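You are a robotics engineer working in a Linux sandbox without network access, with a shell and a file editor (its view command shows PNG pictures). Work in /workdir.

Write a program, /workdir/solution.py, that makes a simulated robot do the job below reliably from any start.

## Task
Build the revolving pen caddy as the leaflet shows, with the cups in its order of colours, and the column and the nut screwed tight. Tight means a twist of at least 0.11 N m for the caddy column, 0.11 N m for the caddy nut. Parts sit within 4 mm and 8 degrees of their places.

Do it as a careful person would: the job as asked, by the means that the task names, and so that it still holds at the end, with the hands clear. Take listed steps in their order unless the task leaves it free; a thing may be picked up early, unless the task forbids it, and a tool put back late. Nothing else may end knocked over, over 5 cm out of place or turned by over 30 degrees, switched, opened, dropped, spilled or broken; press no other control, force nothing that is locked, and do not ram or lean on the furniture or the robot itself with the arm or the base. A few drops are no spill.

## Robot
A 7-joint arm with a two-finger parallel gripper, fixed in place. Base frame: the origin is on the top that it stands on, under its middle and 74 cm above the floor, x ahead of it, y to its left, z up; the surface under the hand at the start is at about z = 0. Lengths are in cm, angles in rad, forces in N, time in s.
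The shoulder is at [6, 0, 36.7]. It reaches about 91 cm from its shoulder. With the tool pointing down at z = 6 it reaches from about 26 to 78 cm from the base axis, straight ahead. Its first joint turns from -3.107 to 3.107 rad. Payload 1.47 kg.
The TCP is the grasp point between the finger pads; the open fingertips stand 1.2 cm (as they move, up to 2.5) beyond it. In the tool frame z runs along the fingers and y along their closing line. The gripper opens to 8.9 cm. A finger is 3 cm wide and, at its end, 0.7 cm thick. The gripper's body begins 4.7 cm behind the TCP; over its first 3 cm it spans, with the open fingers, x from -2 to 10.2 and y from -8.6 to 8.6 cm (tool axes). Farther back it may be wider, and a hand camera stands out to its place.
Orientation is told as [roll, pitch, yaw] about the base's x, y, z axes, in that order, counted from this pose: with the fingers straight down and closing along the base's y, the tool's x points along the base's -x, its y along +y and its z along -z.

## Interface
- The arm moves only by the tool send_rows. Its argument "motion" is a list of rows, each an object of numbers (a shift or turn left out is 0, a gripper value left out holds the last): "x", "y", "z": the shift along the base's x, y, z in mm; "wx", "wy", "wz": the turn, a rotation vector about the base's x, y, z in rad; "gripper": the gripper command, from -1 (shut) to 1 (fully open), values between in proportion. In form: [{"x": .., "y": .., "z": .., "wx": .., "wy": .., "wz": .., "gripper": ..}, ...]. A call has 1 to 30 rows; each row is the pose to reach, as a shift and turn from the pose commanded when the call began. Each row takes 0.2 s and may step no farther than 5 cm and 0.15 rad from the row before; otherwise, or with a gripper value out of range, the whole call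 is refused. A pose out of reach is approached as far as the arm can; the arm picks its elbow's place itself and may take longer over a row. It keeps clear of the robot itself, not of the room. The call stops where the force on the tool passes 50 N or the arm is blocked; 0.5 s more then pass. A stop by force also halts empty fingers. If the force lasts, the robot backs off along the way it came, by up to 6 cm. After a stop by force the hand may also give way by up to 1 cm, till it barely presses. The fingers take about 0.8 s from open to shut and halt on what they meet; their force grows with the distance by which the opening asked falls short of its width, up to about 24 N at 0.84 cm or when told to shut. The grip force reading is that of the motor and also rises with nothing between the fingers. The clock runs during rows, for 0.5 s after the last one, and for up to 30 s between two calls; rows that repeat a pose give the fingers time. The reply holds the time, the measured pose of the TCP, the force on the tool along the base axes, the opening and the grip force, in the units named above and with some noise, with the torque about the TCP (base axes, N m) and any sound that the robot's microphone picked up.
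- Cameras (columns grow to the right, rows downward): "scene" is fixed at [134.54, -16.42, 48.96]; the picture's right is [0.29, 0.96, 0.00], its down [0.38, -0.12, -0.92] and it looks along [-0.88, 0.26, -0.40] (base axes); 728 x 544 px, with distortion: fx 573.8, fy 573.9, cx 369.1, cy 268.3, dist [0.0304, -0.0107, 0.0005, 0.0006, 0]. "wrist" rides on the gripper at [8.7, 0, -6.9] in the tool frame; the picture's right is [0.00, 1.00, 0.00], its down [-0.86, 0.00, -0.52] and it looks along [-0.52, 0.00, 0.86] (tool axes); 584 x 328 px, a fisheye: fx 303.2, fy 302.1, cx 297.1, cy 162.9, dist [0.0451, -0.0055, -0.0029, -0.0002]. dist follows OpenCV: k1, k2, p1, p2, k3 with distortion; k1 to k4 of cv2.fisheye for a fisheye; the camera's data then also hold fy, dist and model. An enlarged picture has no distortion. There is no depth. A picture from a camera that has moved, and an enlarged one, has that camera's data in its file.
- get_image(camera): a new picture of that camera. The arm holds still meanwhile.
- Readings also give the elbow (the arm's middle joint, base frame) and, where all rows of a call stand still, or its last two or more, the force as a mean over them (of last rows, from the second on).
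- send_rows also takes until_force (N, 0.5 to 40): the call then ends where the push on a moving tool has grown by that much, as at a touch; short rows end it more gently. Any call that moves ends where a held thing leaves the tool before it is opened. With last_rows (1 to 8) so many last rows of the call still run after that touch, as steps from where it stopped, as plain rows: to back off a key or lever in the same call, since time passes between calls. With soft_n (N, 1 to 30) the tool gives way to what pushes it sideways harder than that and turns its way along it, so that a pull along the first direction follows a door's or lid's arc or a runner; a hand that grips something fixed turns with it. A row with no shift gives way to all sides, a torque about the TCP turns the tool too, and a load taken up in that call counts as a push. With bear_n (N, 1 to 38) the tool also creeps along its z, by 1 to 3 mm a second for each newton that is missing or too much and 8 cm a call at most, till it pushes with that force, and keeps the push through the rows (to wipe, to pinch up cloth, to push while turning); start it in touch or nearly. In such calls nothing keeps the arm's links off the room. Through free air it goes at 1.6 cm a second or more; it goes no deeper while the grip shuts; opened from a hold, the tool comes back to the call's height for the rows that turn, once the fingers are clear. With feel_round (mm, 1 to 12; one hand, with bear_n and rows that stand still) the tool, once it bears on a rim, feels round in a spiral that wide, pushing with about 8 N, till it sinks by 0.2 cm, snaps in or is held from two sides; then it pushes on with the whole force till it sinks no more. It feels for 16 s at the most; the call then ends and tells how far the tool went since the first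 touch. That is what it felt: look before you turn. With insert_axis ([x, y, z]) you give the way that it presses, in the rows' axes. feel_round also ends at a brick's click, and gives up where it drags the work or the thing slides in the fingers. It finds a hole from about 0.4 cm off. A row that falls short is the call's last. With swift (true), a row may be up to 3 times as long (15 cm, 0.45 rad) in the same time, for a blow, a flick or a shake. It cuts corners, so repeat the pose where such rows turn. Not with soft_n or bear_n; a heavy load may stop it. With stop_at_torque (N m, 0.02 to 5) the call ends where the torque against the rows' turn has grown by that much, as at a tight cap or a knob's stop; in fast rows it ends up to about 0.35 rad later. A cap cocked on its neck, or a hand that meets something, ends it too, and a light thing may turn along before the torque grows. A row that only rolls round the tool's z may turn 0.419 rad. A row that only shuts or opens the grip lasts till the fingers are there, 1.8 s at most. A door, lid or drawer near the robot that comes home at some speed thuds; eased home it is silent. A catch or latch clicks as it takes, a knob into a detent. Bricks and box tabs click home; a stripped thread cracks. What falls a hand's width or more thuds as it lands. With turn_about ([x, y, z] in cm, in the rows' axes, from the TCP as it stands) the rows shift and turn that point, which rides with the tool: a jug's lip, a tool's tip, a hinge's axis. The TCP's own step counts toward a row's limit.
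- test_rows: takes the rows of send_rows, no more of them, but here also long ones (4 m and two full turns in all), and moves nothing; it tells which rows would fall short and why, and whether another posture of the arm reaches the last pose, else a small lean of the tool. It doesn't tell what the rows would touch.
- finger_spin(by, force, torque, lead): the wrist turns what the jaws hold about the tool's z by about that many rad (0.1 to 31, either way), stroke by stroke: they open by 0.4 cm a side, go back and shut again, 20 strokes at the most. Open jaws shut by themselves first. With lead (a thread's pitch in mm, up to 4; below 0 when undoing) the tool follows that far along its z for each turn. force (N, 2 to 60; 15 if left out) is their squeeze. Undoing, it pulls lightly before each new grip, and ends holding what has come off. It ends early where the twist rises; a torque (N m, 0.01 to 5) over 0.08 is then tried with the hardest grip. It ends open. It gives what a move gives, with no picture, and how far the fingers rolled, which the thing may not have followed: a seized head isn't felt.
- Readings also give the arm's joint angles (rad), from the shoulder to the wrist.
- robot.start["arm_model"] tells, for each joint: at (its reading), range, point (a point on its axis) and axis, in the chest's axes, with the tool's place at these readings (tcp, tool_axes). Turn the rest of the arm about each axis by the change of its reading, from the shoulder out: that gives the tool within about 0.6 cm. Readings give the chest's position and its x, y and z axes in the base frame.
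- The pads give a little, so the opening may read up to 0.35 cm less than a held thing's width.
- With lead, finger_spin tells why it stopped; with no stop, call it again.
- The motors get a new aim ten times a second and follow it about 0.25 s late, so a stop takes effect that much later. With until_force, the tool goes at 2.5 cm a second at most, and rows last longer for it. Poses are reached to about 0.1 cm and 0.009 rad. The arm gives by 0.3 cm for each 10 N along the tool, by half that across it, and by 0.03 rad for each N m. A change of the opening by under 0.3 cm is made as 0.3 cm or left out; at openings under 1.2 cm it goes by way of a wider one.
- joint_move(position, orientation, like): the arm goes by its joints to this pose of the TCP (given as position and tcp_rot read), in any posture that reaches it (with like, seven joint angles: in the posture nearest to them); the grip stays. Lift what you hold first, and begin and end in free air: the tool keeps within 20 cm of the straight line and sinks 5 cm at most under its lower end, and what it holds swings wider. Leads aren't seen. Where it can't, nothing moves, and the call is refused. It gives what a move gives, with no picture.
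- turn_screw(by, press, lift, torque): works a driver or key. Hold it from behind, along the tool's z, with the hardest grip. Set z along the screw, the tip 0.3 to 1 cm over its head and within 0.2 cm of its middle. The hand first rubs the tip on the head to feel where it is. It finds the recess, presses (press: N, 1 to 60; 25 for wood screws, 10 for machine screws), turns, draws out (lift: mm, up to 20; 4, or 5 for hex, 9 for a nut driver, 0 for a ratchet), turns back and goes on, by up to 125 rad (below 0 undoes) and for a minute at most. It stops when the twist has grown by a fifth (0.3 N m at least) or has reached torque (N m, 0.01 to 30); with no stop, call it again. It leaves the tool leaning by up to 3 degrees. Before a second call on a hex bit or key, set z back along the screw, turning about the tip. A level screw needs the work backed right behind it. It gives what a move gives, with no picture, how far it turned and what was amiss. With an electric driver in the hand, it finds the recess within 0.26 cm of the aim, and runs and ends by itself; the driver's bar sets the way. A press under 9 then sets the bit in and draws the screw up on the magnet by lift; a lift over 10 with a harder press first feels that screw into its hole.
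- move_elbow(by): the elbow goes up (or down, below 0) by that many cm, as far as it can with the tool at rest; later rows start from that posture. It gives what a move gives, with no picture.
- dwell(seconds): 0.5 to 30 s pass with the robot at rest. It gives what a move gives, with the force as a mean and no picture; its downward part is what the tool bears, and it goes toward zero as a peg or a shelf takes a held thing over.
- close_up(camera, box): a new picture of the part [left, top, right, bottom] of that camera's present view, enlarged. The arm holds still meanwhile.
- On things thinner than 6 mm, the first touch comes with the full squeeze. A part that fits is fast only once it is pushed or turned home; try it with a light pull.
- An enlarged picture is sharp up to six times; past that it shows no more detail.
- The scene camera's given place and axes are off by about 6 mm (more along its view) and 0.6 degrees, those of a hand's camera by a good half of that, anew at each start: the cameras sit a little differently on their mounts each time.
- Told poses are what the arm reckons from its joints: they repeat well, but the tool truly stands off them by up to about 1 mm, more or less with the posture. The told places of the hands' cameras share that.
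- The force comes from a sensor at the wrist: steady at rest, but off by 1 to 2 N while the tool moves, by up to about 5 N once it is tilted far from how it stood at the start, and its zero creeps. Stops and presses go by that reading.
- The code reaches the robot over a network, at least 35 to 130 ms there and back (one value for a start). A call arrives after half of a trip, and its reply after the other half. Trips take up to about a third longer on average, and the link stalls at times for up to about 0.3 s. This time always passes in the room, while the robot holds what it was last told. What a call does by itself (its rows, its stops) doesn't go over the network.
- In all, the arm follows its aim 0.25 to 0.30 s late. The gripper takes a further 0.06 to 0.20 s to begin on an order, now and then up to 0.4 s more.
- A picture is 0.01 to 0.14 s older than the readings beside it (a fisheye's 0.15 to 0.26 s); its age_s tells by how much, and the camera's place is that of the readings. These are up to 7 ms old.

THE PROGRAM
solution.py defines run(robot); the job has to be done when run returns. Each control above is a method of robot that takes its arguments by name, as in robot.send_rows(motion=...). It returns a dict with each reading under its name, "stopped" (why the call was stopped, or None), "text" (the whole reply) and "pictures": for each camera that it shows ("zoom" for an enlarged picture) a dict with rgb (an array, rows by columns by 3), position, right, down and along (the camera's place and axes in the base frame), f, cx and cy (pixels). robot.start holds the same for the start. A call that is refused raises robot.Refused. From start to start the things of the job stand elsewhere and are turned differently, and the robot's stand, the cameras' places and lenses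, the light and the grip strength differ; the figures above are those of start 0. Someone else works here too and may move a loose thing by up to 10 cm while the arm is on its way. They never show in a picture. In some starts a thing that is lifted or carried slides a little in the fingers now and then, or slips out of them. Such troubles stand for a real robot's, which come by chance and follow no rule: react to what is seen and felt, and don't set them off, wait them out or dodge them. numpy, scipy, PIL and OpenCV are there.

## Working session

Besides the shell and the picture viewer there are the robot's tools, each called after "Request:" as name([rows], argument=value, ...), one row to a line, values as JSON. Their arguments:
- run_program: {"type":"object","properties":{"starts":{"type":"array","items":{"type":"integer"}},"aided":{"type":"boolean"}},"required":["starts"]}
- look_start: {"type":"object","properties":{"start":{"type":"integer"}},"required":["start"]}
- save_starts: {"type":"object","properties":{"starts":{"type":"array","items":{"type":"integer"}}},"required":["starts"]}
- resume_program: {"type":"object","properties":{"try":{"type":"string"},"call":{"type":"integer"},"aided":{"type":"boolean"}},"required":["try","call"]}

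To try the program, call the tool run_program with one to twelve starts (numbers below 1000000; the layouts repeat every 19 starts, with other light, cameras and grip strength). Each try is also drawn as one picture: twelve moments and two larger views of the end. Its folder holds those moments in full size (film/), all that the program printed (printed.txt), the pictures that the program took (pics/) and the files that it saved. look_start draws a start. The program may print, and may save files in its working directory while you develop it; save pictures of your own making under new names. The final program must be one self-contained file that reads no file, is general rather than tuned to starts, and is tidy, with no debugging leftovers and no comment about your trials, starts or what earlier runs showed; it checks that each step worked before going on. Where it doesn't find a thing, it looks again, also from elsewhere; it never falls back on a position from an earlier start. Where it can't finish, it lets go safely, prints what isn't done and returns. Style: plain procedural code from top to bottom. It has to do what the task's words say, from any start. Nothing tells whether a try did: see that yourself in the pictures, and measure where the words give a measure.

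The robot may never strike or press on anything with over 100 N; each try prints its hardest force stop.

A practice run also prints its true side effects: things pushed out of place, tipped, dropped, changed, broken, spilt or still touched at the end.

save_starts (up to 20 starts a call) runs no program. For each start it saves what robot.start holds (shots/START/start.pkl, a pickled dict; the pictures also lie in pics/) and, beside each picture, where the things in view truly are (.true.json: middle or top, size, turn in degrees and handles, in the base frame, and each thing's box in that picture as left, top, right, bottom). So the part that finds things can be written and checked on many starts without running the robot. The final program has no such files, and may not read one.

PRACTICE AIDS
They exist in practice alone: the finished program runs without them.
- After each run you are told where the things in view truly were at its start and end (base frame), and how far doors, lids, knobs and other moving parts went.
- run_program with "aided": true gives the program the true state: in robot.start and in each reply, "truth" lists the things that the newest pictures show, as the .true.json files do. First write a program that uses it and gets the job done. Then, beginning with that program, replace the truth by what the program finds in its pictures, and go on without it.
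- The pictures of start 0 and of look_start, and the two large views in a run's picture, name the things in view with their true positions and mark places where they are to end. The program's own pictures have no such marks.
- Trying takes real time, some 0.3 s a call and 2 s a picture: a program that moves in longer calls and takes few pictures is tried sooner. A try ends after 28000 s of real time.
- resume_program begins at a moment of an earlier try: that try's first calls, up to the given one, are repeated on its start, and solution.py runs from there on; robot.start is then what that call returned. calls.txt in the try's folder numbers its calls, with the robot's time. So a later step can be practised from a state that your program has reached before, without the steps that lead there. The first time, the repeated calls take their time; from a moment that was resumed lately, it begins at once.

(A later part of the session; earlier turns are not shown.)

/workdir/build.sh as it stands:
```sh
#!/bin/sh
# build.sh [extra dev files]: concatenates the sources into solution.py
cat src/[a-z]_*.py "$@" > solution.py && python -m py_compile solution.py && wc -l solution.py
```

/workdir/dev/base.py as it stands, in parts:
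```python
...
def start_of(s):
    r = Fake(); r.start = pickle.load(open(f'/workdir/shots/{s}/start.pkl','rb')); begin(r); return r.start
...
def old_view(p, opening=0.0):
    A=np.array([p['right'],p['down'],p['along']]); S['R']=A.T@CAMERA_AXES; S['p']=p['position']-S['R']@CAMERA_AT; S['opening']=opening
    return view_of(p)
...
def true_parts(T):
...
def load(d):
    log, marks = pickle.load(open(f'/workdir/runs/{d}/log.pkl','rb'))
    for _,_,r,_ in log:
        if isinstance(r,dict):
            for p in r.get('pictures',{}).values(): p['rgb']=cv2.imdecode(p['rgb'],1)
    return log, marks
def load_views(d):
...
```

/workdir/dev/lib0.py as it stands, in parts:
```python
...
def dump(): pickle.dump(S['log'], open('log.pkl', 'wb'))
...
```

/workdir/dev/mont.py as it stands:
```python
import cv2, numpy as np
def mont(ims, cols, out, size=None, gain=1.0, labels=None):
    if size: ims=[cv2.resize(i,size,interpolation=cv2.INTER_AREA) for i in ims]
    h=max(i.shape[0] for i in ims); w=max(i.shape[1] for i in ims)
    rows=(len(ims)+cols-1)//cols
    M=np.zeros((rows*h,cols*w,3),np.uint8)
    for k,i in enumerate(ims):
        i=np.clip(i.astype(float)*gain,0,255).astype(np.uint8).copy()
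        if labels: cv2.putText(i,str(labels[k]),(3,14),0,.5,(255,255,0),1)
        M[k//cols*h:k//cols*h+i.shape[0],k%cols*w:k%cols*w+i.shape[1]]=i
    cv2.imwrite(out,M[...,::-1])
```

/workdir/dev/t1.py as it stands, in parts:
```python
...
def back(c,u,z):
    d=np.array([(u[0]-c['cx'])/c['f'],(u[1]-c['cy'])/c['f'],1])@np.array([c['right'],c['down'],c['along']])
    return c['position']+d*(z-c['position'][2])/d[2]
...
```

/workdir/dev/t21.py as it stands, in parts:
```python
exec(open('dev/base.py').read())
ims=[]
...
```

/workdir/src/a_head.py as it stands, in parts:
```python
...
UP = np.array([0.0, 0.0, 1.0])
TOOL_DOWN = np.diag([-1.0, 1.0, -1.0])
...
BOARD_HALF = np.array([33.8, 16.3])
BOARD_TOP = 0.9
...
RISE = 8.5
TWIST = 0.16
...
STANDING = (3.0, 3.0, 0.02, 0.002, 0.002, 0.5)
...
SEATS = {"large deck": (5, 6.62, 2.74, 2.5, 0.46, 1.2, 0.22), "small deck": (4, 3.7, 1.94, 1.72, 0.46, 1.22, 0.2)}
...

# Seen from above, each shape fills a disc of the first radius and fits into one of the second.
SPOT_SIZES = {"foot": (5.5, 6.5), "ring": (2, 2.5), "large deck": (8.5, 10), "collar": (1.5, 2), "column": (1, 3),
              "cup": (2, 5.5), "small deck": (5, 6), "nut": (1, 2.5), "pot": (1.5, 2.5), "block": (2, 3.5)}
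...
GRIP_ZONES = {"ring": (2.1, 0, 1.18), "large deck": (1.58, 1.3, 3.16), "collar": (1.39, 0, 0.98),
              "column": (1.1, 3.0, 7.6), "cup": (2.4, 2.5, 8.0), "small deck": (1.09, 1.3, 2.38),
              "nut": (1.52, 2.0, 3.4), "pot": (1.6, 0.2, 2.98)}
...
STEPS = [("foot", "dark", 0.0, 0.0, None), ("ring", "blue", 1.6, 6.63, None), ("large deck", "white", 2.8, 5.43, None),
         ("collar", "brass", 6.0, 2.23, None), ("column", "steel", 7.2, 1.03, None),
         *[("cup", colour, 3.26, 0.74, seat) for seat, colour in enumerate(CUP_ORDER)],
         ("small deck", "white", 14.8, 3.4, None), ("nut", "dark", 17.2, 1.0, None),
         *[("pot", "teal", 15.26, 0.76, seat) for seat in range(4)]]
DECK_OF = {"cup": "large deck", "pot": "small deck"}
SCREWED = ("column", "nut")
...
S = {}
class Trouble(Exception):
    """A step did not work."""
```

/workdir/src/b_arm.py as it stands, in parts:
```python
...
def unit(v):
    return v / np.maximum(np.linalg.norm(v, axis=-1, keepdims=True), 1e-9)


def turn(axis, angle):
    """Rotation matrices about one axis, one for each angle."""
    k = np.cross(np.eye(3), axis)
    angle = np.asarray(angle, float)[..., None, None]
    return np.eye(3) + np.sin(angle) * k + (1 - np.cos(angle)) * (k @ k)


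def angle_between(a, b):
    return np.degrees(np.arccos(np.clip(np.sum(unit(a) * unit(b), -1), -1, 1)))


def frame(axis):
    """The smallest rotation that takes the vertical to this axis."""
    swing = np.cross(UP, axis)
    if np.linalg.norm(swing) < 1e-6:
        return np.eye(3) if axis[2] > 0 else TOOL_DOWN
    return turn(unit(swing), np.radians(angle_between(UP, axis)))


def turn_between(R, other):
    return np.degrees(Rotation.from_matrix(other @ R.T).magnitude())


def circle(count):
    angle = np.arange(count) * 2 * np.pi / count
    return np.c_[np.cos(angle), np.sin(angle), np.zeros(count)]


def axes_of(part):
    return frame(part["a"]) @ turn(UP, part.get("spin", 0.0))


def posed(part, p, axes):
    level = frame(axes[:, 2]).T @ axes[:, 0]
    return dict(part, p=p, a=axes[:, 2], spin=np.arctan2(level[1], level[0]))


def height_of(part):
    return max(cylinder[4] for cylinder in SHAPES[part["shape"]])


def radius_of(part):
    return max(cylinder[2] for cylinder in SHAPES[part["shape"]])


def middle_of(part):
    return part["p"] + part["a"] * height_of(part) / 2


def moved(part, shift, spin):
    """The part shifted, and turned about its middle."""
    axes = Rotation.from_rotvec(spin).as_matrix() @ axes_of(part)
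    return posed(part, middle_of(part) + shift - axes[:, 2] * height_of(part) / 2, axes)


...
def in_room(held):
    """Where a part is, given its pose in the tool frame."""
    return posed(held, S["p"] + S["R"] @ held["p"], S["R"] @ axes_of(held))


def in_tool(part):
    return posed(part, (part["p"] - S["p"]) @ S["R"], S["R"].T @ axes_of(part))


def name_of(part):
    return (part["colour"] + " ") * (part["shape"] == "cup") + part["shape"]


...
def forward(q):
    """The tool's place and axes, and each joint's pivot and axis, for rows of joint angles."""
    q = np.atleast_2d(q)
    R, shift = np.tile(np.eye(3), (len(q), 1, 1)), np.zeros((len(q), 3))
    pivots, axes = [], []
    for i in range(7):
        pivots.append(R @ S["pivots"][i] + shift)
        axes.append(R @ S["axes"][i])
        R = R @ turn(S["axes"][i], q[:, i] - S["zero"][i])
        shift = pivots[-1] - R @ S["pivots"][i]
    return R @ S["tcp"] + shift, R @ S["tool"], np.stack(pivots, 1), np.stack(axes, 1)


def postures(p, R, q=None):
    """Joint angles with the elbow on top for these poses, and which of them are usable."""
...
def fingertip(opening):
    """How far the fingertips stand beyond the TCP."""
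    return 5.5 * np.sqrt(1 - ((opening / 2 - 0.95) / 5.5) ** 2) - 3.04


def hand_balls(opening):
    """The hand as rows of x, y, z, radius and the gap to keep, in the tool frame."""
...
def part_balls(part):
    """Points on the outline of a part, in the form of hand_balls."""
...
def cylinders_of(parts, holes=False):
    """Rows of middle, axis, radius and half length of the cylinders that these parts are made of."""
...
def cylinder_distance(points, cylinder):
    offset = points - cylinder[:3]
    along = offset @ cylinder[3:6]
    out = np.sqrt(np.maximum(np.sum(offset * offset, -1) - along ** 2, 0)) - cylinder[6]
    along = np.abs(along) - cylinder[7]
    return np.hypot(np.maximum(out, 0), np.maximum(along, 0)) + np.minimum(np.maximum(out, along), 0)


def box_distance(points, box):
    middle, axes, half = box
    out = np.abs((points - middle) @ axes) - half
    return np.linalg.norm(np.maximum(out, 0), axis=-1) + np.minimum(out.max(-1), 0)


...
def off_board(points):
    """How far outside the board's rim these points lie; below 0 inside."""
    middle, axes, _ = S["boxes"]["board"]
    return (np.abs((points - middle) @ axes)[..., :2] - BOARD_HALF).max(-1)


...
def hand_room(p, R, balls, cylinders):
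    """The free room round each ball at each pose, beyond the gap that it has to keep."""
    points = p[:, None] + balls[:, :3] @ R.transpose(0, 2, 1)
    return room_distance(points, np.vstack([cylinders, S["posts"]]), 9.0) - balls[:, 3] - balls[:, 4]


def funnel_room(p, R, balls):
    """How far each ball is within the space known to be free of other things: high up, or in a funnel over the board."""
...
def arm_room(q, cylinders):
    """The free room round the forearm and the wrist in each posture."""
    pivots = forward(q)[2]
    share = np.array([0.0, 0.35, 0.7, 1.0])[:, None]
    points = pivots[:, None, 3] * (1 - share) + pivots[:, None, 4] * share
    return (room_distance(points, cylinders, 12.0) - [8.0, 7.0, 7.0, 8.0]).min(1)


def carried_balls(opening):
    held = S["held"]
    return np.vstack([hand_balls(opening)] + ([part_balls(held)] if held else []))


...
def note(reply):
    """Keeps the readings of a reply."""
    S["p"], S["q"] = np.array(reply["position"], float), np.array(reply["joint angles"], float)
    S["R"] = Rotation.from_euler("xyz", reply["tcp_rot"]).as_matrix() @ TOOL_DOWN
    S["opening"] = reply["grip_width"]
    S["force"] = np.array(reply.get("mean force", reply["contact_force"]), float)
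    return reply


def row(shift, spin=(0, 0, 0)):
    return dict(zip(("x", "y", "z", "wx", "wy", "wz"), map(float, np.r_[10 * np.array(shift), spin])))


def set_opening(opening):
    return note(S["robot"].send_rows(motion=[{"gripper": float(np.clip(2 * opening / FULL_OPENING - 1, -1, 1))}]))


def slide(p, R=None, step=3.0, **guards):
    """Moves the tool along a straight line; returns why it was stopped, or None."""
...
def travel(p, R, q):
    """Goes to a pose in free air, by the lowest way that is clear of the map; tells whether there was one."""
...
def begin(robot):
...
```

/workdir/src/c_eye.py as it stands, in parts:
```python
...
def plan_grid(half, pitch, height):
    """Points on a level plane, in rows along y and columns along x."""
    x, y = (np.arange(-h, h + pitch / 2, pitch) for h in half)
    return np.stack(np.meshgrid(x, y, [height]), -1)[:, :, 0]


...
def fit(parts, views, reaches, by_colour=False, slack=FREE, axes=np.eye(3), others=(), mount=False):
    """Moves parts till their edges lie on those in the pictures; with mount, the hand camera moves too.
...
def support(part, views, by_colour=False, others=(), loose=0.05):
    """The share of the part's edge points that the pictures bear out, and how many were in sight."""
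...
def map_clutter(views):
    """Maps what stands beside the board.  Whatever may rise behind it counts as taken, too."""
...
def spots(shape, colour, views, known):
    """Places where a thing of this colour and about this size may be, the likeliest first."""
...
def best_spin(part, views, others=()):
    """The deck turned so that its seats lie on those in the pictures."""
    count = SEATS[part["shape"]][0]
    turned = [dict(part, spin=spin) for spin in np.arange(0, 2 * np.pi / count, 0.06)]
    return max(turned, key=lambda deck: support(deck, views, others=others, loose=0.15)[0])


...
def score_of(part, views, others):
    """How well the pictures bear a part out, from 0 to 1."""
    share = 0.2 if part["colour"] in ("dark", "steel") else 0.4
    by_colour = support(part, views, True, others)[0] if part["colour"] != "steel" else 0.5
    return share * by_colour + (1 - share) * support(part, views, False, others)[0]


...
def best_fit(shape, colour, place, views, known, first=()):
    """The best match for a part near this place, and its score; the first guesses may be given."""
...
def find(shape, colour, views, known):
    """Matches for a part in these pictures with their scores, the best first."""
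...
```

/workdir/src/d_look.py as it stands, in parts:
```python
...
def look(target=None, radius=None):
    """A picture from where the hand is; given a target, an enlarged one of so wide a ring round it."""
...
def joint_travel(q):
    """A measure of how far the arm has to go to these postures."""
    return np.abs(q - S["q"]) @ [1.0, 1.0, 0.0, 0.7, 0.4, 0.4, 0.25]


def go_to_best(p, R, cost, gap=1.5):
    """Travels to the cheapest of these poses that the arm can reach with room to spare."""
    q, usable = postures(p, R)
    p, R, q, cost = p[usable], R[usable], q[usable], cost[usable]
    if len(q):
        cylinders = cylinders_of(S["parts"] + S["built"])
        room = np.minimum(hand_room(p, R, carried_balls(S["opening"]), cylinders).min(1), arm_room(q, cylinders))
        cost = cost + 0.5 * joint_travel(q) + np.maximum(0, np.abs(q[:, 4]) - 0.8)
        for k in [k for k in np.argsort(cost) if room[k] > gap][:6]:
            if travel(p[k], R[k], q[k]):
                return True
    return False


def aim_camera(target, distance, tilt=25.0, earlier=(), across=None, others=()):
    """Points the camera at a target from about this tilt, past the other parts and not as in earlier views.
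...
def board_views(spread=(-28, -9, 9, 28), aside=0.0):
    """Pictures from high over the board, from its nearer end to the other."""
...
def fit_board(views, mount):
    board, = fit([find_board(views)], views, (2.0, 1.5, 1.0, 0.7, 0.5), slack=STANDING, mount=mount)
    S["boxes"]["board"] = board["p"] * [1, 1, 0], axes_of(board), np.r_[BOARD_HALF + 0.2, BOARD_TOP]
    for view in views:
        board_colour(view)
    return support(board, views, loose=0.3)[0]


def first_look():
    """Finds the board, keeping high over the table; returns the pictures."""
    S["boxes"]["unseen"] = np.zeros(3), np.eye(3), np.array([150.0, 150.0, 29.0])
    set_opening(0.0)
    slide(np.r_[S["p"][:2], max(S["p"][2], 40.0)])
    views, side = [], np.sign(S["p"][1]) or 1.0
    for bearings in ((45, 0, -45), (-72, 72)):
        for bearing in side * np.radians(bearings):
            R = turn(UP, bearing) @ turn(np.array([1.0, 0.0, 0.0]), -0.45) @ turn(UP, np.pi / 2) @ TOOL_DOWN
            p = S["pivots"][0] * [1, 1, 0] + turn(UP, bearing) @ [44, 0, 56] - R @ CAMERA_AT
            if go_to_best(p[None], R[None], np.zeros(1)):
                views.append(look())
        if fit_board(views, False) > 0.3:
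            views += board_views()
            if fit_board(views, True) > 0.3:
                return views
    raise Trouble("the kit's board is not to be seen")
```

```bash
cd /workdir && python - <<'E'
s=open('src/d_look.py').read()
s=s.replace('''        cylinders = cylinders_of(S["parts"] + S["built"])
        room = np.minimum(hand_room(p, R, carried_balls(S["opening"]), cylinders).min(1), arm_room(q, cylinders))
''','''        cylinders, balls = cylinders_of(S["parts"] + S["built"]), carried_balls(S["opening"])
        room = np.minimum(hand_room(p, R, balls, cylinders), funnel_room(p, R, balls) + gap).min(1)
        room = np.minimum(room, arm_room(q, cylinders))
''')
s=s.replace('''    S["boxes"]["unseen"] = np.zeros(3), np.eye(3), np.array([150.0, 150.0, 29.0])
''','')
s=s.replace('''        if fit_board(views, False) > 0.3:
''','''        if fit_board(views, False) > 0.3:
''')
s=s.replace('''    raise Trouble("the kit's board is not to be seen")
''','''        del S["boxes"]["board"]
    raise Trouble("the kit's board is not to be seen")


def close_views(part, others, views=()):
    """The earlier views and, if the camera can get there, an enlarged one of this part from a new side."""
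    middle, size = middle_of(part), np.hypot(radius_of(part), height_of(part) / 2)
    if aim_camera(middle, 17 + size, 32, views, others=others):
        return [*views, look(middle, size + 2.5)]
    return list(views)


def calibrate(views):
    """Finds the foot, and from close pictures of it how the camera sits on the hand."""
    for foot, _ in find("foot", "dark", views, []):
        close = []
        for _ in range(4):
            close = close_views(foot, [], close)
        foot, = fit([foot], close, (0.8, 0.6, 0.4, 0.3, 0.2, 0.12, 0.1), slack=STANDING, mount=True)
        if len(close) > 1 and support(foot, close)[0] > 0.4:
            S["base"], S["done"] = np.r_[foot["p"][:2], BOARD_TOP], {0}
            rebuild()
            above = postures(S["base"] + 32 * UP, TOOL_DOWN)[0][0]
            S["lean back"] = min(S["lean back"], above[1] - 0.1)
            return
    raise Trouble("the foot is not to be seen")


def find_block(views):
    """Maps the wooden block and the column that stands in it."""
    for place in spots("block", "wood", views, S["built"])[:3]:
        starts = [dict(shape="column", colour="steel", p=np.r_[(place + shift)[:2], 1.3], a=UP) for shift in 0.7 * circle(5)]
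        columns = [fit([start], views, (1.0, 0.7, 0.5, 0.3, 0.2), slack=STANDING)[0] for start in starts]
        column = max(columns, key=lambda c: support(c, views)[0])
        if support(column, views)[0] > 0.3:
            S["boxes"]["block"] = column["p"] * [1, 1, 0], S["boxes"]["board"][1], np.array([2.35, 2.35, 2.9])
            S["parts"].append(column)
            return


# ---------------------------------------------------------------- the caddy and the loose parts

def place_of(step):
    """The part of a step as it is to sit in the caddy."""
    shape, colour, level, _, seat = STEPS[step]
    p = S["base"] + level * UP
    if seat is not None:
        count, spread = SEATS[DECK_OF[shape]][:2]
        p = p + turn(UP, S["spins"].get(DECK_OF[shape], 0.0) - seat * 2 * np.pi / count) @ [spread, 0, 0]
    return dict(shape=shape, colour=colour, p=p, a=UP, spin=S["spins"].get(shape, 0.0))


def rebuild():
    S["built"] = [place_of(step) for step in sorted(S["done"])]


def without(part, parts):
    return [other for other in parts if other is not part]


def refit_caddy(views, level, others=(), reaches=(0.3, 0.2, 0.12, 0.1)):
    """Corrects the caddy's place and its decks' turn by the parts near a level; False if they aren't there."""
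    core = [part for part in S["built"] if part["shape"] not in DECK_OF and part["p"][2] + height_of(part) > level - 6]
    others = [*others, *S["parts"], *(part for part in S["built"] if all(part is not c for c in core))]
    fitted = fit(core, views, reaches, slack=(0.5, 0.5, 0.04, 0.002, 0.002, 0.1), others=others)
    borne, count = np.array([support(part, views, others=others + without(part, fitted)) for part in fitted]).T
    if count.sum() < 40:
        return True
    if borne @ count < 0.33 * count.sum():
        return False
    S["base"] = S["base"] + (fitted[0]["p"] - core[0]["p"]) * [1, 1, 0]
    S["spins"].update({part["shape"]: part["spin"] for part in fitted if part["shape"] in SEATS})
    rebuild()
    return True


def rested(part, views, others):
    """A part that stands about upright on the board or the table, put exactly so."""
    floor = BOARD_TOP * (off_board(part["p"]) < 0)
    if angle_between(part["a"], UP) < 6 and abs(part["p"][2] - floor) < 0.3:
        level = posed(part, np.r_[middle_of(part)[:2], floor], frame(part["a"]).T @ axes_of(part))
        return fit([level], views, (0.2, 0.12, 0.1), slack=STANDING, others=others)[0]
    return part


def inspect(part, others):
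    """A part as close pictures from two or three sides show it, or None if it isn't there."""
    views = close_views(part, others)
    for _ in range(2):
        views = close_views(part, others, views)
        found, score = best_fit(part["shape"], part["colour"], middle_of(part), views, others, [part])
        if score > 0.5:
            return dict(rested(found, views, others), views=views)
        part = found if score > 0.3 else part
    return None


def missing_parts():
    wanted = [step[:2] for k, step in enumerate(STEPS) if k not in S["done"]]
    for part in S["parts"]:
        wanted.remove((part["shape"], part["colour"]))
    return sorted(wanted, key=lambda kind: list(SPOT_SIZES).index(kind[0]))


def add_parts(views):
    """Puts the missing parts on the map, as far as these pictures show them; doubtful ones get a close look."""
    doubtful = []
    for shape, colour in missing_parts():
        found = find(shape, colour, views, S["parts"] + S["built"])
        if found:
            S["parts"].append(found[0][0])
            if found[0][1] < 0.5 or off_board(middle_of(found[0][0])) > 0:
                doubtful.append([part for part, _ in found[:3]])
    for candidates in doubtful:
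        rest = without(candidates[0], S["parts"])
        part = next(filter(None, (inspect(candidate, rest + S["built"]) for candidate in candidates)), None)
        S["parts"] = rest + [part] * bool(part)


def survey(views):
    """Maps the loose parts anew, looking farther round the board while some are missing."""
    known = S["parts"] + S["built"]
    S["parts"] = [part for part in S["parts"] if score_of(part, views, without(part, known)) > 0.38]
    S["unmapped"] = 11.0
    add_parts(views)
    for spread, aside in (((-40, -14, 14, 40), -16), ((-40, -14, 14, 40), 16)):
        if missing_parts():
            views = views + board_views(spread, aside)
            add_parts(views)
    S["unmapped"] = -10.0
''')
open('src/d_look.py','w').write(s)
s=open('src/a_head.py').read()
a=s.index('SPOT_SIZES = '); b=s.index('\n\n',a)
s=s[:a]+'''SPOT_SIZES = {"foot": (5.5, 6.5), "block": (2, 3.5), "cup": (2, 5.5), "ring": (2, 2.5), "pot": (1.5, 2.5),
              "large deck": (8.5, 10), "small deck": (5, 6), "collar": (1.5, 2), "nut": (1, 2.5), "column": (1, 5)}'''+s[b:]
s=s.replace("# Seen from above, each shape fills a disc of the first radius and fits into one of the second.","# Seen from above, each shape fills a disc of the first radius and fits into one of the second.  Plainest first.")
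open('src/a_head.py','w').write(s)
E
cat > src/e_job.py <<'E'


# ---------------------------------------------------------------- choosing a grip

def width_of(part):
    return 2 * GRIP_ZONES[part["shape"]][0]


def grips_of(part, lean):
    """Poses in the tool frame in which the pads hold a part at this lean, with their costs, the cheapest first."""
    _, low, high = GRIP_ZONES[part["shape"]]
    tip, axis = fingertip(width_of(part)), np.array([np.sin(np.radians(lean)), 0, -np.cos(np.radians(lean))])
    span = 1.5 + (high - low) / 2
    x, depth = np.meshgrid(0.3 * np.arange(-int(span / 0.3), span / 0.3) * (lean != 0), np.arange(-span, 3, 0.1))
    places = np.unique(np.c_[x.ravel(), 0 * x.ravel(), tip - depth.ravel()], axis=0) - axis * (low + high) / 2
    line = places[:, None] + np.arange(low + 0.025, high, 0.05)[:, None] * axis
    inside = np.minimum(1.5 - np.abs(line[..., 0]), 1.75 - np.abs(line[..., 2] - tip + 1.75))
    hold = np.minimum(0.1 * np.clip(inside, 0, 0.5).sum(1), 2.0)
    cost = 1.5 / np.maximum(hold, 0.01) + 0.1 * np.linalg.norm(places + high * axis - tip * UP, axis=1)
    return [(cost[k], dict(part, p=places[k], a=axis)) for k in np.argsort(cost) if hold[k] > 0.17]


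def way_out(R):
    """The steepest direction in which open fingers slide off a part."""
    return unit(UP - R[..., 1] * R[..., 2:, 1])


def gripping_balls(part, margin=0.4):
    """The hand, open by this margin to either side of a part and reaching as far as when it is shut."""
    balls = hand_balls(width_of(part) + 2 * margin)
    balls[:, 2] += fingertip(width_of(part)) - fingertip(width_of(part) + 2 * margin)
    return balls


def tool_poses(held, targets, cylinders):
    """The tool's poses that bring a held part to these targets with room for the fingertips, and each one's target."""
    R = np.vstack([axes_of(t) @ turn(UP, np.arange(36) * np.pi / 18) @ axes_of(held).T for t in targets])
    index = np.repeat(np.arange(len(targets)), 36)
    p = np.array([t["p"] for t in targets])[index] - R @ held["p"]
    keep = R[:, 2, 2] < -0.4
    if keep.any():
        balls = gripping_balls(held)
        keep[keep] = hand_room(p[keep], R[keep], balls[balls[:, 2] == balls[:, 2].max()], cylinders).min(1) > 0
    return p[keep], R[keep], index[keep]


def rate(held, p, R, cylinders, loose):
    """The cost of each pose for taking or leaving a part and of the way out of it, and the posture at that way's end."""
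    balls, out = gripping_balls(held), way_out(R)
    room = hand_room(p, R, balls, cylinders)
    cost = 0.08 * np.exp(-np.maximum(room, 0) / 0.6).sum(1) + (angle_between(R[:, :, 2], -UP) / 35) ** 2
    cost += np.mean(np.maximum(-funnel_room(p, R, balls[balls[:, 3] > 0.9]), 0), 1) + 2 * (1 - out[:, 2])
    fine, above = room.min(1) > 0, np.zeros((len(p), 7))
    for rise in (2.0, 5.0, RISE):
        if fine.any():
            at, axes = (p + rise * out)[fine], R[fine]
            fine[fine] = ((hand_room(at, axes, balls, cylinders).min(1) > 0)
                          & (hand_room(at, axes, part_balls(held), loose).min(1) > -0.3))
    for rise in (0.0, RISE / 2, RISE):
        if fine.any():
            q, usable = postures((p + rise * out)[fine], R[fine], above[fine] if rise else None)
            above[fine] = q
            cost[fine] += 0.3 * np.maximum(np.abs(q[:, 4]) - 0.6, 0) + np.maximum(q[:, 3] - S["range"][3, 1] + 0.2, 0) * 4
            fine[fine] = usable & (arm_room(q, cylinders) > 0)
    for q in S["shunned"]:
        cost += 3 * np.exp(-np.sum((above - q) ** 2, 1) / 0.15)
    return np.where(fine, cost + np.maximum(np.abs(above[:, 6]) - 2.5, 0), np.inf), above


def plan(part, goals, leans):
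    """The best way to take a part so that it can be left at one of the goals: its cost, pose and posture, or None."""
    loose = cylinders_of(without(part, S["parts"]))
    around = np.vstack([loose, cylinders_of(S["built"])])
    at_pick = np.vstack([around, cylinders_of([part])])
    best = None
    for lean in leans:
        tried = []
        for cost, held in grips_of(part, lean):
            cost += (1 + abs(lean) / 15) * (lean != 0) * (part["a"][2] > 0.6)
            if len(tried) >= 8 or (best and cost + best[4] * 0.6 > best[0]):
                break
            if any(np.linalg.norm(held["p"] - other) < 0.28 for other in tried):
                continue
            p, R, _ = tool_poses(held, [part], at_pick)
            there = tool_poses(held, goals, around) if len(p) else (p,)
            if len(there[0]):
                tried.append(held["p"])
                taking, q = rate(held, p, R, at_pick, loose)
                k = np.argmin(taking + 0.4 * joint_travel(q))
                if taking[k] < np.inf:
                    both = taking[k] + 0.4 * joint_travel(q[k]) + rate(held, *there[:2], around, loose)[0].min()
                    if cost + both < (best[0] if best else np.inf):
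                        best = cost + both, p[k], R[k], q[k], both
    return best and best[:4]


def free_spots(part):
    """A few places on the board with room round them, clear of where the caddy grows."""
    middle, axes, _ = S["boxes"]["board"]
    size = radius_of(part)
    places = middle + plan_grid(BOARD_HALF - size - 1.5, 1.5, BOARD_TOP).reshape(-1, 3) @ axes.T
    room = np.linalg.norm(places - S["base"], axis=1) - (6.5 if part["shape"] == "large deck" else 12.0)
    for cylinder in cylinders_of(without(part, S["parts"])):
        room = np.minimum(room, cylinder_distance(places + 0.3 * UP, cylinder))
    for name, (centre, turned, half) in S["boxes"].items():
        if name != "board":
            room = np.minimum(room, box_distance(places, (centre, turned, half + 30 * UP)))
    reach = np.linalg.norm((places - S["pivots"][0])[:, :2], axis=1)
    cost = (0.5 * np.maximum(6 + size - room, 0) + 0.15 * np.maximum(np.abs(reach - 46) - 9, 0)
            + 0.03 * np.linalg.norm(places - part["p"], axis=1) + 0.2 * np.maximum(off_board(places) + 7, 0))
    chosen = []
    for k in np.argsort(cost):
        if len(chosen) < 4 and room[k] > size + 0.7 and all(np.linalg.norm(places[k] - c) > 6 for c in chosen):
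            chosen.append(places[k])
    return chosen


def standing_goals(part):
    return [dict(part, p=spot, a=UP) for spot in free_spots(part)]


def lying_goals(part):
    along = S["boxes"]["board"][1][:, 0]
    return [dict(part, p=spot + radius_of(part) * UP - a * height_of(part) / 2, a=a)
            for spot in free_spots(part)[:2] for a in (along, -along)]


def choose(part, step):
    """The plan for a part's next move and its goals: to its place if possible, else upright or lying on a free spot."""
    options = [(standing_goals(part), (0, 15, -15, 25, -25, 45, -45, 35, -35, 55, -55)),
               (lying_goals(part), (90, -90, 70, -70, 45, -45, 135, -135, 120, -120))]
    if step is not None:
        options.insert(0, ([place_of(step)], (0,) if part["shape"] in SCREWED else (0, 8, -8, 14, -14, 21, -21)))
    for rank, (goals, leans) in enumerate(options):
        best = plan(part, goals, leans) if goals else None
        if best:
            return best[1:], goals, step if rank == 0 else None
    raise Trouble("there is no way to grip the " + name_of(part))


# ---------------------------------------------------------------- taking a part

def replace(part, new):
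    S["parts"] = without(part, S["parts"]) + [new] * bool(new)
    if not new:
        raise Trouble("the " + name_of(part) + " is not where it was")
    return new


def is_upright(part):
    return angle_between(part["a"], UP) < 7


def measure(part):
    """Measures a loose part from where the hand is, and from the side as well if it isn't upright."""
    others = without(part, S["parts"]) + S["built"]
    view = look(middle_of(part), np.hypot(radius_of(part), height_of(part) / 2) + 2.5)
    found, score = best_fit(part["shape"], part["colour"], middle_of(part), [view], others, [part])
    if score < 0.42:
        return replace(part, inspect(part, others))
    same = np.linalg.norm(middle_of(found) - middle_of(part)) < 0.5 and angle_between(found["a"], part["a"]) < 12
    if same and part.get("views"):
        found, = fit([part], part["views"] + [view], (0.2, 0.12, 0.1), others=others)
    elif not is_upright(found):
        return replace(part, inspect(found, others))
    return replace(part, dict(rested(found, [view], others), views=part.get("views") if same else None, fresh=S["p"]))


def go_near(p, R, q):
    """Goes to a pose in free air; a small step is made directly."""
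    if np.linalg.norm(p - S["p"]) < 2.5 and turn_between(S["R"], R) < 16:
        slide(p, R)
    elif not travel(p, R, q):
        raise Trouble("there is no clear way there")


def check_hold():
    if abs(S["opening"] - width_of(S["held"])) > 0.5:
        raise Trouble("the " + name_of(S["held"]) + " is not in the fingers")


def take(part, step):
    """Picks a part up for its next move; returns that move's goals and its step, or None for a free spot."""
    part = replace(part, dict(part, fresh=None))
    if not is_upright(part) and not part.get("views"):
        part = replace(part, inspect(part, without(part, S["parts"]) + S["built"]))
    for _ in range(5):
        (p, R, q), goals, direct = choose(part, step)
        cylinders = cylinders_of(S["parts"] + S["built"])
        margin = next(m for m in (0.9, 0.75, 0.6, 0.4) if m == 0.4 or all(
            hand_room((p + rise * way_out(R))[None], R[None], gripping_balls(part, m), cylinders).min() > 0 for rise in (0, 2, 5)))
        if abs(S["opening"] - width_of(part) - 2 * margin) > 0.25:
            set_opening(width_of(part) + 2 * margin)
        go_near(p + RISE * way_out(R), R, q)
        if part.get("fresh") is not None and np.linalg.norm(part["fresh"] - S["p"]) < 6:
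            break
        part = measure(part)
    else:
        raise Trouble("the " + name_of(part) + " could not be measured")
    blocked = slide(p, R, 0.5, until_force=5) or np.linalg.norm(S["p"] - p) > 0.5
    if not blocked:
        set_opening(0.0)
        note(S["robot"].dwell(seconds=0.5))
    if blocked or abs(S["opening"] - width_of(part)) > 0.45:
        S["shunned"].append(q)
        set_opening(width_of(part) + 2 * margin)
        slide(p + RISE * way_out(R), R)
        raise Trouble("the fingers missed the " + name_of(part))
    held = in_tool(part)
    S["held"] = posed(held, held["p"] * [1, 0, 1], frame(unit(held["a"] * [1, 0, 1])) @ frame(held["a"]).T @ axes_of(held))
    S["parts"] = without(part, S["parts"])
    slide(p + RISE * way_out(R), R, 1.5)
    check_hold()
    return goals, direct


# ---------------------------------------------------------------- leaving a part

def measure_held(view):
    """Finds how the part really sits in the fingers."""
    part, slack = in_room(S["held"]), (0.5, 0.03, 0.5, 0.003, 0.15, 0.05)
    starts = [part] + [moved(part, S["R"] @ shift, S["R"] @ [0, angle, 0]) for angle in (0, -0.25, 0.25)
                       for shift in ([0, 0, 0], [0, 0, 0.5], [0, 0, -0.5], [0.6, 0, 0], [-0.6, 0, 0], [0, 0, 1.1])]
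    best = None, 0.0
    for k, start in enumerate(starts):
        found, = fit([start], [view], (0.5, 0.4, 0.3, 0.2, 0.12, 0.08)[2 * (k == 0):], slack=slack, axes=S["R"])
        best = max(best, (found, support(found, [view], loose=0.03)[0]), key=lambda b: b[1])
        if best[1] > 0.55:
            break
    if best[1] < 0.3:
        raise Trouble("the " + name_of(part) + " is not to be made out in the fingers")
    S["held"] = in_tool(best[0])


def placing(goals, stay):
    """The best pose for leaving the held part at one of the goals, the posture above it and that goal."""
    held, loose = S["held"], cylinders_of(S["parts"])
    around = np.vstack([loose, cylinders_of(S["built"])])
    now = in_room(held)
    goals = [posed(goal, goal["p"], frame(goal["a"]) @ frame(frame(goal["a"]).T @ now["a"]).T @ frame(goal["a"]).T @ axes_of(now))
             for goal in goals]
    p, R, index = tool_poses(dict(held, p=held["p"] - 0.1 * held["a"]), goals, around)
    if len(p):
        cost, q = rate(held, p, R, around, loose)
        cost += (0.4 + 6 * stay) * joint_travel(q) + 0.3 * index
        if held["shape"] in SEATS and not stay:
            seat = R @ axes_of(held)[:, 0]
            toward = S["pivots"][0] - S["base"]
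            cost += 1.5 * np.cos(SEATS[held["shape"]][0] * (np.arctan2(seat[:, 1], seat[:, 0]) - np.arctan2(toward[1], toward[0])))
        k = np.argmin(cost)
        if cost[k] < np.inf:
            return goals[index[k]]["p"] - R[k] @ held["p"], R[k], q[k], goals[index[k]]
    raise Trouble("there is no way to set the " + name_of(held) + " down")


def hover(goals, step):
    """Brings the held part exactly over its goal, by a picture of both; returns the tool's pose there and the goal."""
    height = 1.3 + (0 if step is None else STEPS[step][3])
    p, R, q, goal = placing(goals, False)
    for _ in range(3):
        if np.linalg.norm((p - S["p"])[:2]) > 2 or turn_between(S["R"], R) > 16:
            slide(np.r_[S["p"][:2], max(S["p"][2], p[2] + RISE)]) if S["p"][2] < p[2] + RISE - 1 and _ else None
            go_near(p + RISE * UP, R, q)
        check_hold()
        if slide(p + height * UP, R, 0.5, until_force=5):
            raise Trouble("something is in the way of the " + name_of(goal))
        view = look(S["p"] + S["R"] @ [0, 0, 4], 9.0)
        check_hold()
        measure_held(view)
        if step is not None and not refit_caddy([view], goal["p"][2], [in_room(S["held"])]):
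            raise Trouble("the caddy is not where it was")
        p, R, q, goal = placing([goal if step is None else place_of(step)], True)
        if np.linalg.norm(p + height * UP - S["p"]) < 0.8 and turn_between(S["R"], R) < 6:
            slide(p + height * UP, R)
            return p, R, goal
    raise Trouble("the " + name_of(goal) + " won't come to rest in the fingers")


def lower(p, R, goal):
    """Lowers the held part till it touches; returns how high it then is over its goal."""
    touched = slide(p - 0.5 * UP, R, 0.25, until_force=5)
    check_hold()
    if not touched:
        raise Trouble("the " + name_of(goal) + " found nothing to rest on")
    return in_room(S["held"])["p"][2] - goal["p"][2]


def screw_down(goal):
    """Turns the column or the nut till it is tight."""
    held = S["held"]
    if angle_between(held["a"], -UP) > 2.5 or np.linalg.norm((S["p"] - goal["p"])[:2]) > 0.17:
        set_opening(width_of(held) + 1.4)
        slide(np.r_[goal["p"][:2], S["p"][2]], frame(-S["R"][:, 2]).T @ S["R"], 0.3)
    S["held"] = None
    for _ in range(5):
        reply = note(S["robot"].finger_spin(by=20, force=15, torque=TWIST, lead=1.0))
        if reply["stopped"]:
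            return "torque" in reply["stopped"]
    return False


def leave(goals, step):
    """Sets the held part down at one of the goals, lets go and draws the hand back."""
    for attempt in range(3):
        p, R, goal = hover(goals, step)
        allowed = 0.3 + 0.45 * (step is not None and goal["shape"] in SCREWED)
        start = S["p"]
        left = lower(p, R, goal)
        if left > allowed and attempt and step is not None:
            note(S["robot"].send_rows(motion=[row([0, 0, 0])] * 3, bear_n=8, feel_round=4, insert_axis=[0, 0, -1]))
            left = lower(np.r_[S["p"][:2], p[2]], R, goal)
        if left < allowed:
            break
        slide(np.r_[S["p"][:2], start[2]], step=1.0)
        goals = [goal] if step is None else [place_of(step)]
    else:
        raise Trouble("the " + name_of(goal) + " won't go down")
    part = dict(goal, spin=in_room(S["held"])["spin"], views=None)
    tight = screw_down(goal) if step is not None and goal["shape"] in SCREWED else True
    set_opening(width_of(part) + 0.8)
    S["held"] = None
    S["parts"].append(part)
    slide(S["p"] + 3 * UP, step=0.75)
    slide(S["p"] + (RISE - 3) * UP)
    if not tight:
        raise Trouble("the " + name_of(part) + " did not get tight")
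    return part


def confirm(part, step):
    """Checks in a picture that a part sits in its place, and counts it in."""
    view = look(middle_of(part), radius_of(part) + 7)
    others = without(part, S["parts"]) + S["built"]
    found, = fit([part], [view], (0.3, 0.2, 0.12, 0.1), slack=(0.5, 0.5, 0.08, 0.03, 0.03, 0.1), others=others)
    off = np.linalg.norm(found["p"] - part["p"]), angle_between(found["a"], UP), support(found, [view], others=others)[0]
    if off[0] > 0.3 or off[1] > 5 or off[2] < 0.33:
        raise Trouble("the " + name_of(part) + " does not sit in its place")
    if part["shape"] in SEATS:
        S["spins"][part["shape"]] = found["spin"]
    S["parts"] = without(part, S["parts"])
    S["done"].add(step)
    rebuild()
    if not refit_caddy([view], part["p"][2]):
        raise Trouble("the caddy is not where it was")


# ---------------------------------------------------------------- the job

def in_the_way():
    """The loose parts that the large deck would meet or cover."""
    return [part for part in S["parts"] if part["shape"] not in ("ring", "large deck")
            and np.linalg.norm((part_balls(part)[:, :2] - S["base"][:2]), axis=1).min() < 11.0]


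def advance(step):
    """Makes the next move towards a step."""
    shape, colour = STEPS[step][:2]
    if shape == "large deck" and in_the_way():
        leave(*take(in_the_way()[0], None))
        return
    parts = [part for part in S["parts"] if (part["shape"], part["colour"]) == (shape, colour)]
    if not parts:
        raise Trouble("the " + name_of(place_of(step)) + " is not to be found")
    goals, direct = take(min(parts, key=lambda part: not is_upright(part)), step)
    part = leave(goals, direct)
    if direct is not None:
        confirm(part, step)


def put_down():
    """Gets rid of what the hand holds, on a free spot if it can, else straight below."""
    if S["held"] and abs(S["opening"] - width_of(S["held"])) < 0.5:
        try:
            slide(S["p"] + 5 * UP, step=1.0)
            part = in_room(S["held"])
            leave(standing_goals(part) + lying_goals(part), None)
        except Trouble:
            for _ in range(3):
                if S["held"] and not slide(S["p"] - 12 * UP, step=0.4, until_force=4):
                    continue
                break
            set_opening(S["opening"] + 1.0)
            slide(S["p"] + RISE * UP)
    S["held"] = None


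def look_again():
    set_opening(0.0)
    views = board_views()
    refit_caddy(views, 0.0, reaches=(1.0, 0.7, 0.5, 0.3, 0.2)) if False else None
    survey(views)


def run(robot):
    begin(robot)
    S["done"] = set()
    try:
        views = first_look()
        map_clutter(views)
        calibrate(views)
        find_block(views)
        survey(views)
        map_clutter(views)
        troubles = moves = 0
        while len(S["done"]) < len(STEPS):
            moves += 1
            try:
                advance(min(set(range(len(STEPS))) - S["done"]))
            except Trouble as trouble:
                troubles += 1
                if troubles > 14 or moves > 70:
                    raise
                print("Trying again:", trouble)
                put_down()
                look_again()
    except Trouble as trouble:
        put_down()
        print("Gave up:", trouble)
        print("Not done:", ", ".join(name_of(dict(shape=s[0], colour=s[1])) for k, s in enumerate(STEPS) if k not in S["done"]))
E
./build.sh
```

```text
1499 solution.py
```

```bash
cd /workdir && cat > dev/mkmap.py <<'E'
exec(open('dev/base.py').read())
for s in map(int,sys.argv[1:]):
    V,G,T=load_views(f'009_start{s}'); fit_board(V,True); P=true_parts(T); S['done']=set()
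    foot=find('foot','dark',V,[])[0][0]; Z=G['caddy foot'][1]
    foot,=fit([foot],Z,(.8,.6,.4,.3,.2,.12,.1),slack=STANDING,mount=True)
    S['base'],S['done']=np.r_[foot['p'][:2],.9],{0}; rebuild()
    find_block(V); c=[p for p in P if p['shape']=='column'][0]
    print(s,'column',S['parts'][0]['p']-c['p'] if S['parts'] else None, round(score_of(S['parts'][0],V,[]),2))
    parts=[]
    for q in P:
        if q['shape']=='foot': continue
        if q['tilt']>3:
            t,vs=[g for g in G.values() if np.linalg.norm(np.array(g[0]['centre'])-q['c'])<1][0]
            q=best_fit(q['shape'],q['colour'],q['c'],vs,[])[0]
        else: q=dict(shape=q['shape'],colour=q['colour'],p=q['p'],a=UP,spin=best_spin(q,V)['spin'] if q['shape'] in SEATS else 0)
        parts.append(q)
    S['parts']=parts; map_clutter(V)
    L=[t for t in T if t['name']=='leaflet' and 'size' in t]
    pickle.dump(({k:S[k] for k in ('parts','boxes','clutter','base')},L[:1]),open(f'/tmp/map{s}.pkl','wb'))
E
(python dev/mkmap.py 1 6 17 0 2 3 &  python dev/mkmap.py 5 9 11 13 14 18; wait)
cat > dev/simplan.py <<'E'
exec(open('dev/base.py').read())
class Kin:
    class Refused(Exception): pass
    def reply(s,stop=None):
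        p,R=[v[0] for v in forward(s.q)[:2]]
        if S.get('leaf') is not None:
            b=carried_balls(s.w); d=(box_distance(p+b[:,:3]@R.T,S['leaf'])-b[:,3]).min(); s.leaf=min(s.leaf,d)
        return {'position':p,'joint angles':s.q,'tcp_rot':Rotation.from_matrix(R@TOOL_DOWN).as_euler('xyz'),'grip_width':s.w,'contact_force':[0,0,0],'stopped':stop}
    def joint_move(s,position,orientation,like):
        q0=s.q; s.n+=1
        for t in np.linspace(0,1,12): s.q=q0+(np.array(like)-q0)*t; r=s.reply()
        s.top=max(s.top,position[2]); return r
    def dwell(s,seconds): return s.reply()
    def finger_spin(s,**k): return s.reply('torque')
    def send_rows(s,motion,until_force=None,**k):
        m=motion[-1]
        if 'gripper' in m:
            s.w=(m['gripper']+1)/2*8.9
            if s.w==0 and s.near: s.w=width_of(s.near)
            return s.reply()
        p,R=[v[0] for v in forward(s.q)[:2]]; d=np.array([m['x'],m['y'],m['z']])/10; stop=None
        if until_force and S['held'] and len(motion)>3 and abs(d[2]/len(motion))<.3 and s.low: d[2]+=.5; stop='touch'
        q,ok=postures(p+d,Rotation.from_rotvec([m['wx'],m['wy'],m['wz']]).as_matrix()@R,s.q[None])
        if not ok[0]: print('  (slide unusable)',q[0])
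        s.q=q[0]; return s.reply(stop)
def look(*a): return None
def inspect(part,others): return dict(part,views=[1])
def measure(part):
    K.near=part; return replace(part,dict(part,fresh=S['p']))
def measure_held(v): pass
def refit_caddy(*a,**k): return True
_lower=lower
def lower(*a):
    K.low=True; r=_lower(*a); K.low=False; return r
def confirm(part,step):
    if part['shape'] in SEATS: S['spins'][part['shape']]=part['spin']
    S['parts']=without(part,S['parts']); S['done'].add(step); rebuild()
_leave=leave
def leave(goals,step):
    h=S['held']; t1=angle_between(S['R'][:,2],-UP); r=_leave(goals,step); t2=angle_between(S['R'][:,2],-UP)
    if step is None or t1>2 or t2>2: OUT.append('%s%s %.0f>%.0f'%(name_of(h).replace(' ',''),'' if step is not None else '*' if r['a'][2]>.5 else '_',t1,t2))
    return r
for s in map(int,sys.argv[1:]):
    st=start_of(s); K=Kin(); K.q=np.array([0,-.2,0,1.75,0,1.59,0.]); K.w=0; K.near=None; K.low=False; K.leaf=99; K.n=K.top=0; S['robot']=K
    M,L=pickle.load(open(f'/tmp/map{s}.pkl','rb')); S.update(M); S['done']={0}; rebuild(); S['unmapped']=-10; note(K.reply())
    S['lean back']=min(-.72,postures(S['base']+32*UP,TOOL_DOWN)[0][0][1]-.1)
    if L:
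        A=turn(UP,np.radians(L[0]['yaw'])); S['leaf']=np.array(L[0]['centre']),A@turn(np.array([1.,0,0]),-np.arctan2(19.3,26.5)),np.array([21,.3,16.4])
    OUT=[]; t=time.time()
    for k in range(30):
        if len(S['done'])==len(STEPS): break
        step=min(set(range(len(STEPS)))-S['done'])
        try: advance(step)
        except Trouble as e:
            OUT.append('!!'+str(e)); S['held']=None; S['done'].add(step); rebuild()
    print(s,'cpu',round(time.time()-t),'moves',K.n,'leaf',round(K.leaf,1),'; '.join(OUT),flush=True)
E
(python dev/simplan.py 1 6 17 0 2 3 > /tmp/o1.txt 2>&1 &  python dev/simplan.py 5 9 11 13 14 18 > /tmp/o2.txt 2>&1; wait); cat /tmp/o1.txt /tmp/o2.txt
```

```text
1 column [0.12 0.13 0.01] 0.54
6 column [ 0.11 -0.18 -0.01] 0.59
17 column [ 0.02 -0.07 -0.01] 0.58
0 column [-0.05 -0.14 -0.02] 0.55
2 column [-0.04 -0.2   0.01] 0.56
3 column [-0.01  0.14 -0.  ] 0.54
5 column [ 0.19  0.16 -0.  ] 0.56
9 column [ 0.08 -0.2   0.01] 0.5
11 column [ 0.07 -0.04  0.01] 0.53
13 column [ 0.16 -0.06 -0.  ] 0.58
14 column [-0.01 -0.28  0.01] 0.52
18 column [-0.09 -0.1  -0.01] 0.53
Still running in the background as job /tmp/bash_jobs.1000/93a0334648dc (pid 3166).
```

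```bash
cat /tmp/o1.txt /tmp/o2.txt; uptime; python -c "import os;print(os.environ.get('OMP_NUM_THREADS'),os.environ.get('OPENBLAS_NUM_THREADS'))"
```

```text
1 cpu 155 moves 50 leaf 6.5 ring 8>8; pot* 15>15; largedeck 8>8; collar 8>8; !!the column is not to be found; !!there is no clear way there; !!there is no clear way there; !!there is no clear way there; !!there is no clear way there; !!there is no clear way there; !!there is no clear way there; nut_ 9>19; nut_ 20>20; nut_ 20>20; nut_ 20>20; nut_ 20>20; nut_ 20>20; nut_ 20>20; nut_ 20>20; nut_ 20>20; nut_ 20>20; nut_ 20>20; nut_ 20>20; nut_ 20>20; nut_ 20>20; nut_ 20>20; nut_ 20>20; nut_ 20>20; nut_ 20>20; nut_ 20>20
6 cpu 226 moves 36 leaf 12.0 ring 8>8; pot* 0>0; pot* 0>0; nut* 45>45; collar* 25>25; !!the column is not to be found; bluecup 21>21; yellowcup 8>8; orangecup 21>21; nut* 15>15; nut* 15>15; nut* 15>15; nut* 15>15; nut* 15>15; nut* 15>15; nut* 15>15; nut* 15>15; nut* 15>15; nut* 15>15; nut* 15>15; nut* 15>15; nut* 15>15; nut* 15>15; nut* 15>15; nut* 15>15
17 cpu 181 moves 32 leaf 7.2 ring 7>14; yellowcup* 0>0; !!the column is not to be found; bluecup 14>14; !!there is no clear way there; redcup* 25>25; redcup 8>8; orangecup 14>14; nut_ 22>2; nut_ 0>0; nut_ 0>0; nut_ 0>0; nut_ 0>0; nut_ 0>0; nut_ 0>0; nut_ 0>0; nut_ 0>0; nut_ 0>0; nut_ 0>0; nut_ 0>0; nut_ 0>0; nut_ 0>0; nut_ 0>0; nut_ 0>0; nut_ 0>0; nut_ 0>0
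5 cpu 183 moves 13 leaf 5.7 ring 10>8; !!the collar won't come to rest in the fingers; !!the collar is not to be found; !!the column is not to be found; !!there is no clear way there; yellowcup* 0>0; yellowcup* 0>0; yellowcup* 0>0; yellowcup* 0>0; yellowcup* 0>0; yellowcup* 0>0; yellowcup* 0>0; yellowcup* 0>0; yellowcup* 0>0; yellowcup* 0>0; yellowcup* 0>0; yellowcup* 0>0; yellowcup* 0>0; yellowcup* 0>0; yellowcup* 0>0; yellowcup* 0>0; yellowcup* 0>0; yellowcup* 0>0; yellowcup* 0>0; yellowcup* 0>0; yellowcup* 0>0; yellowcup* 0>0; yellowcup* 0>0; yellowcup* 0>0
9 cpu 247 moves 36 leaf 5.3 yellowcup* 0>0; pot* 0>0; largedeck 8>8; collar* 33>55; !!the column is not to be found; bluecup 8>8; greencup 21>21; redcup 8>8; !!there is no clear way there; nut* 36>55; nut* 15>15; nut* 15>15; nut* 15>15; nut* 15>15; nut* 15>15; nut* 15>15; nut* 15>15; nut* 15>15; nut* 15>15; nut* 15>15; nut* 15>15; nut* 15>15; nut* 15>15; nut* 15>15; nut* 15>15; nut* 15>15
 14:13:58 up  2:00,  0 users,  load average: 2.01, 1.77, 1.11
None None
```

```bash
cd /workdir && cat > dev/t22.py <<'E'
__name__='x'
exec(open('dev/simplan.py').read())
setup(1)
print(S['lean back'],S['range'].T,S['pivots'][0],S['base'])
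for z in (3,5,9,13,17,22,27,32):
    q,ok=postures(S['base']+z*UP,TOOL_DOWN); print(z,q,ok,arm_room(q,np.zeros((0,8))))
E
python dev/t22.py 2>&1 | cut -c1-150
```

```text
-0.8008846362746691 [[-3.05 -2.02 -3.05 -0.05 -3.05 -1.66 -3.05]
 [ 3.05  2.06  3.05  3.16  3.05  3.11  3.05]] [ 6.   -0.01 36.69] [31.56 10.13  0.9 ]
3 [[ 0.38  0.3   0.    2.89  0.   -0.04 -2.76]] [False] [13.33]
5 [[ 0.38  0.19  0.    2.91 -0.    0.04 -2.76]] [False] [15.1]
9 [[ 0.38 -0.03  0.    2.94 -0.    0.23 -2.76]] [ True] [18.72]
13 [[ 0.38 -0.23  0.    2.94 -0.    0.43 -2.76]] [ True] [17.22]
17 [[ 0.38 -0.4   0.    2.91  0.    0.63 -2.76]] [ True] [14.87]
22 [[ 0.38 -0.55  0.    2.85  0.    0.85 -2.76]] [ True] [12.73]
27 [[ 0.38 -0.65  0.    2.75  0.    1.04 -2.76]] [ True] [11.9]
32 [[ 0.38 -0.7   0.    2.63  0.    1.21 -2.76]] [ True] [11.92]
```

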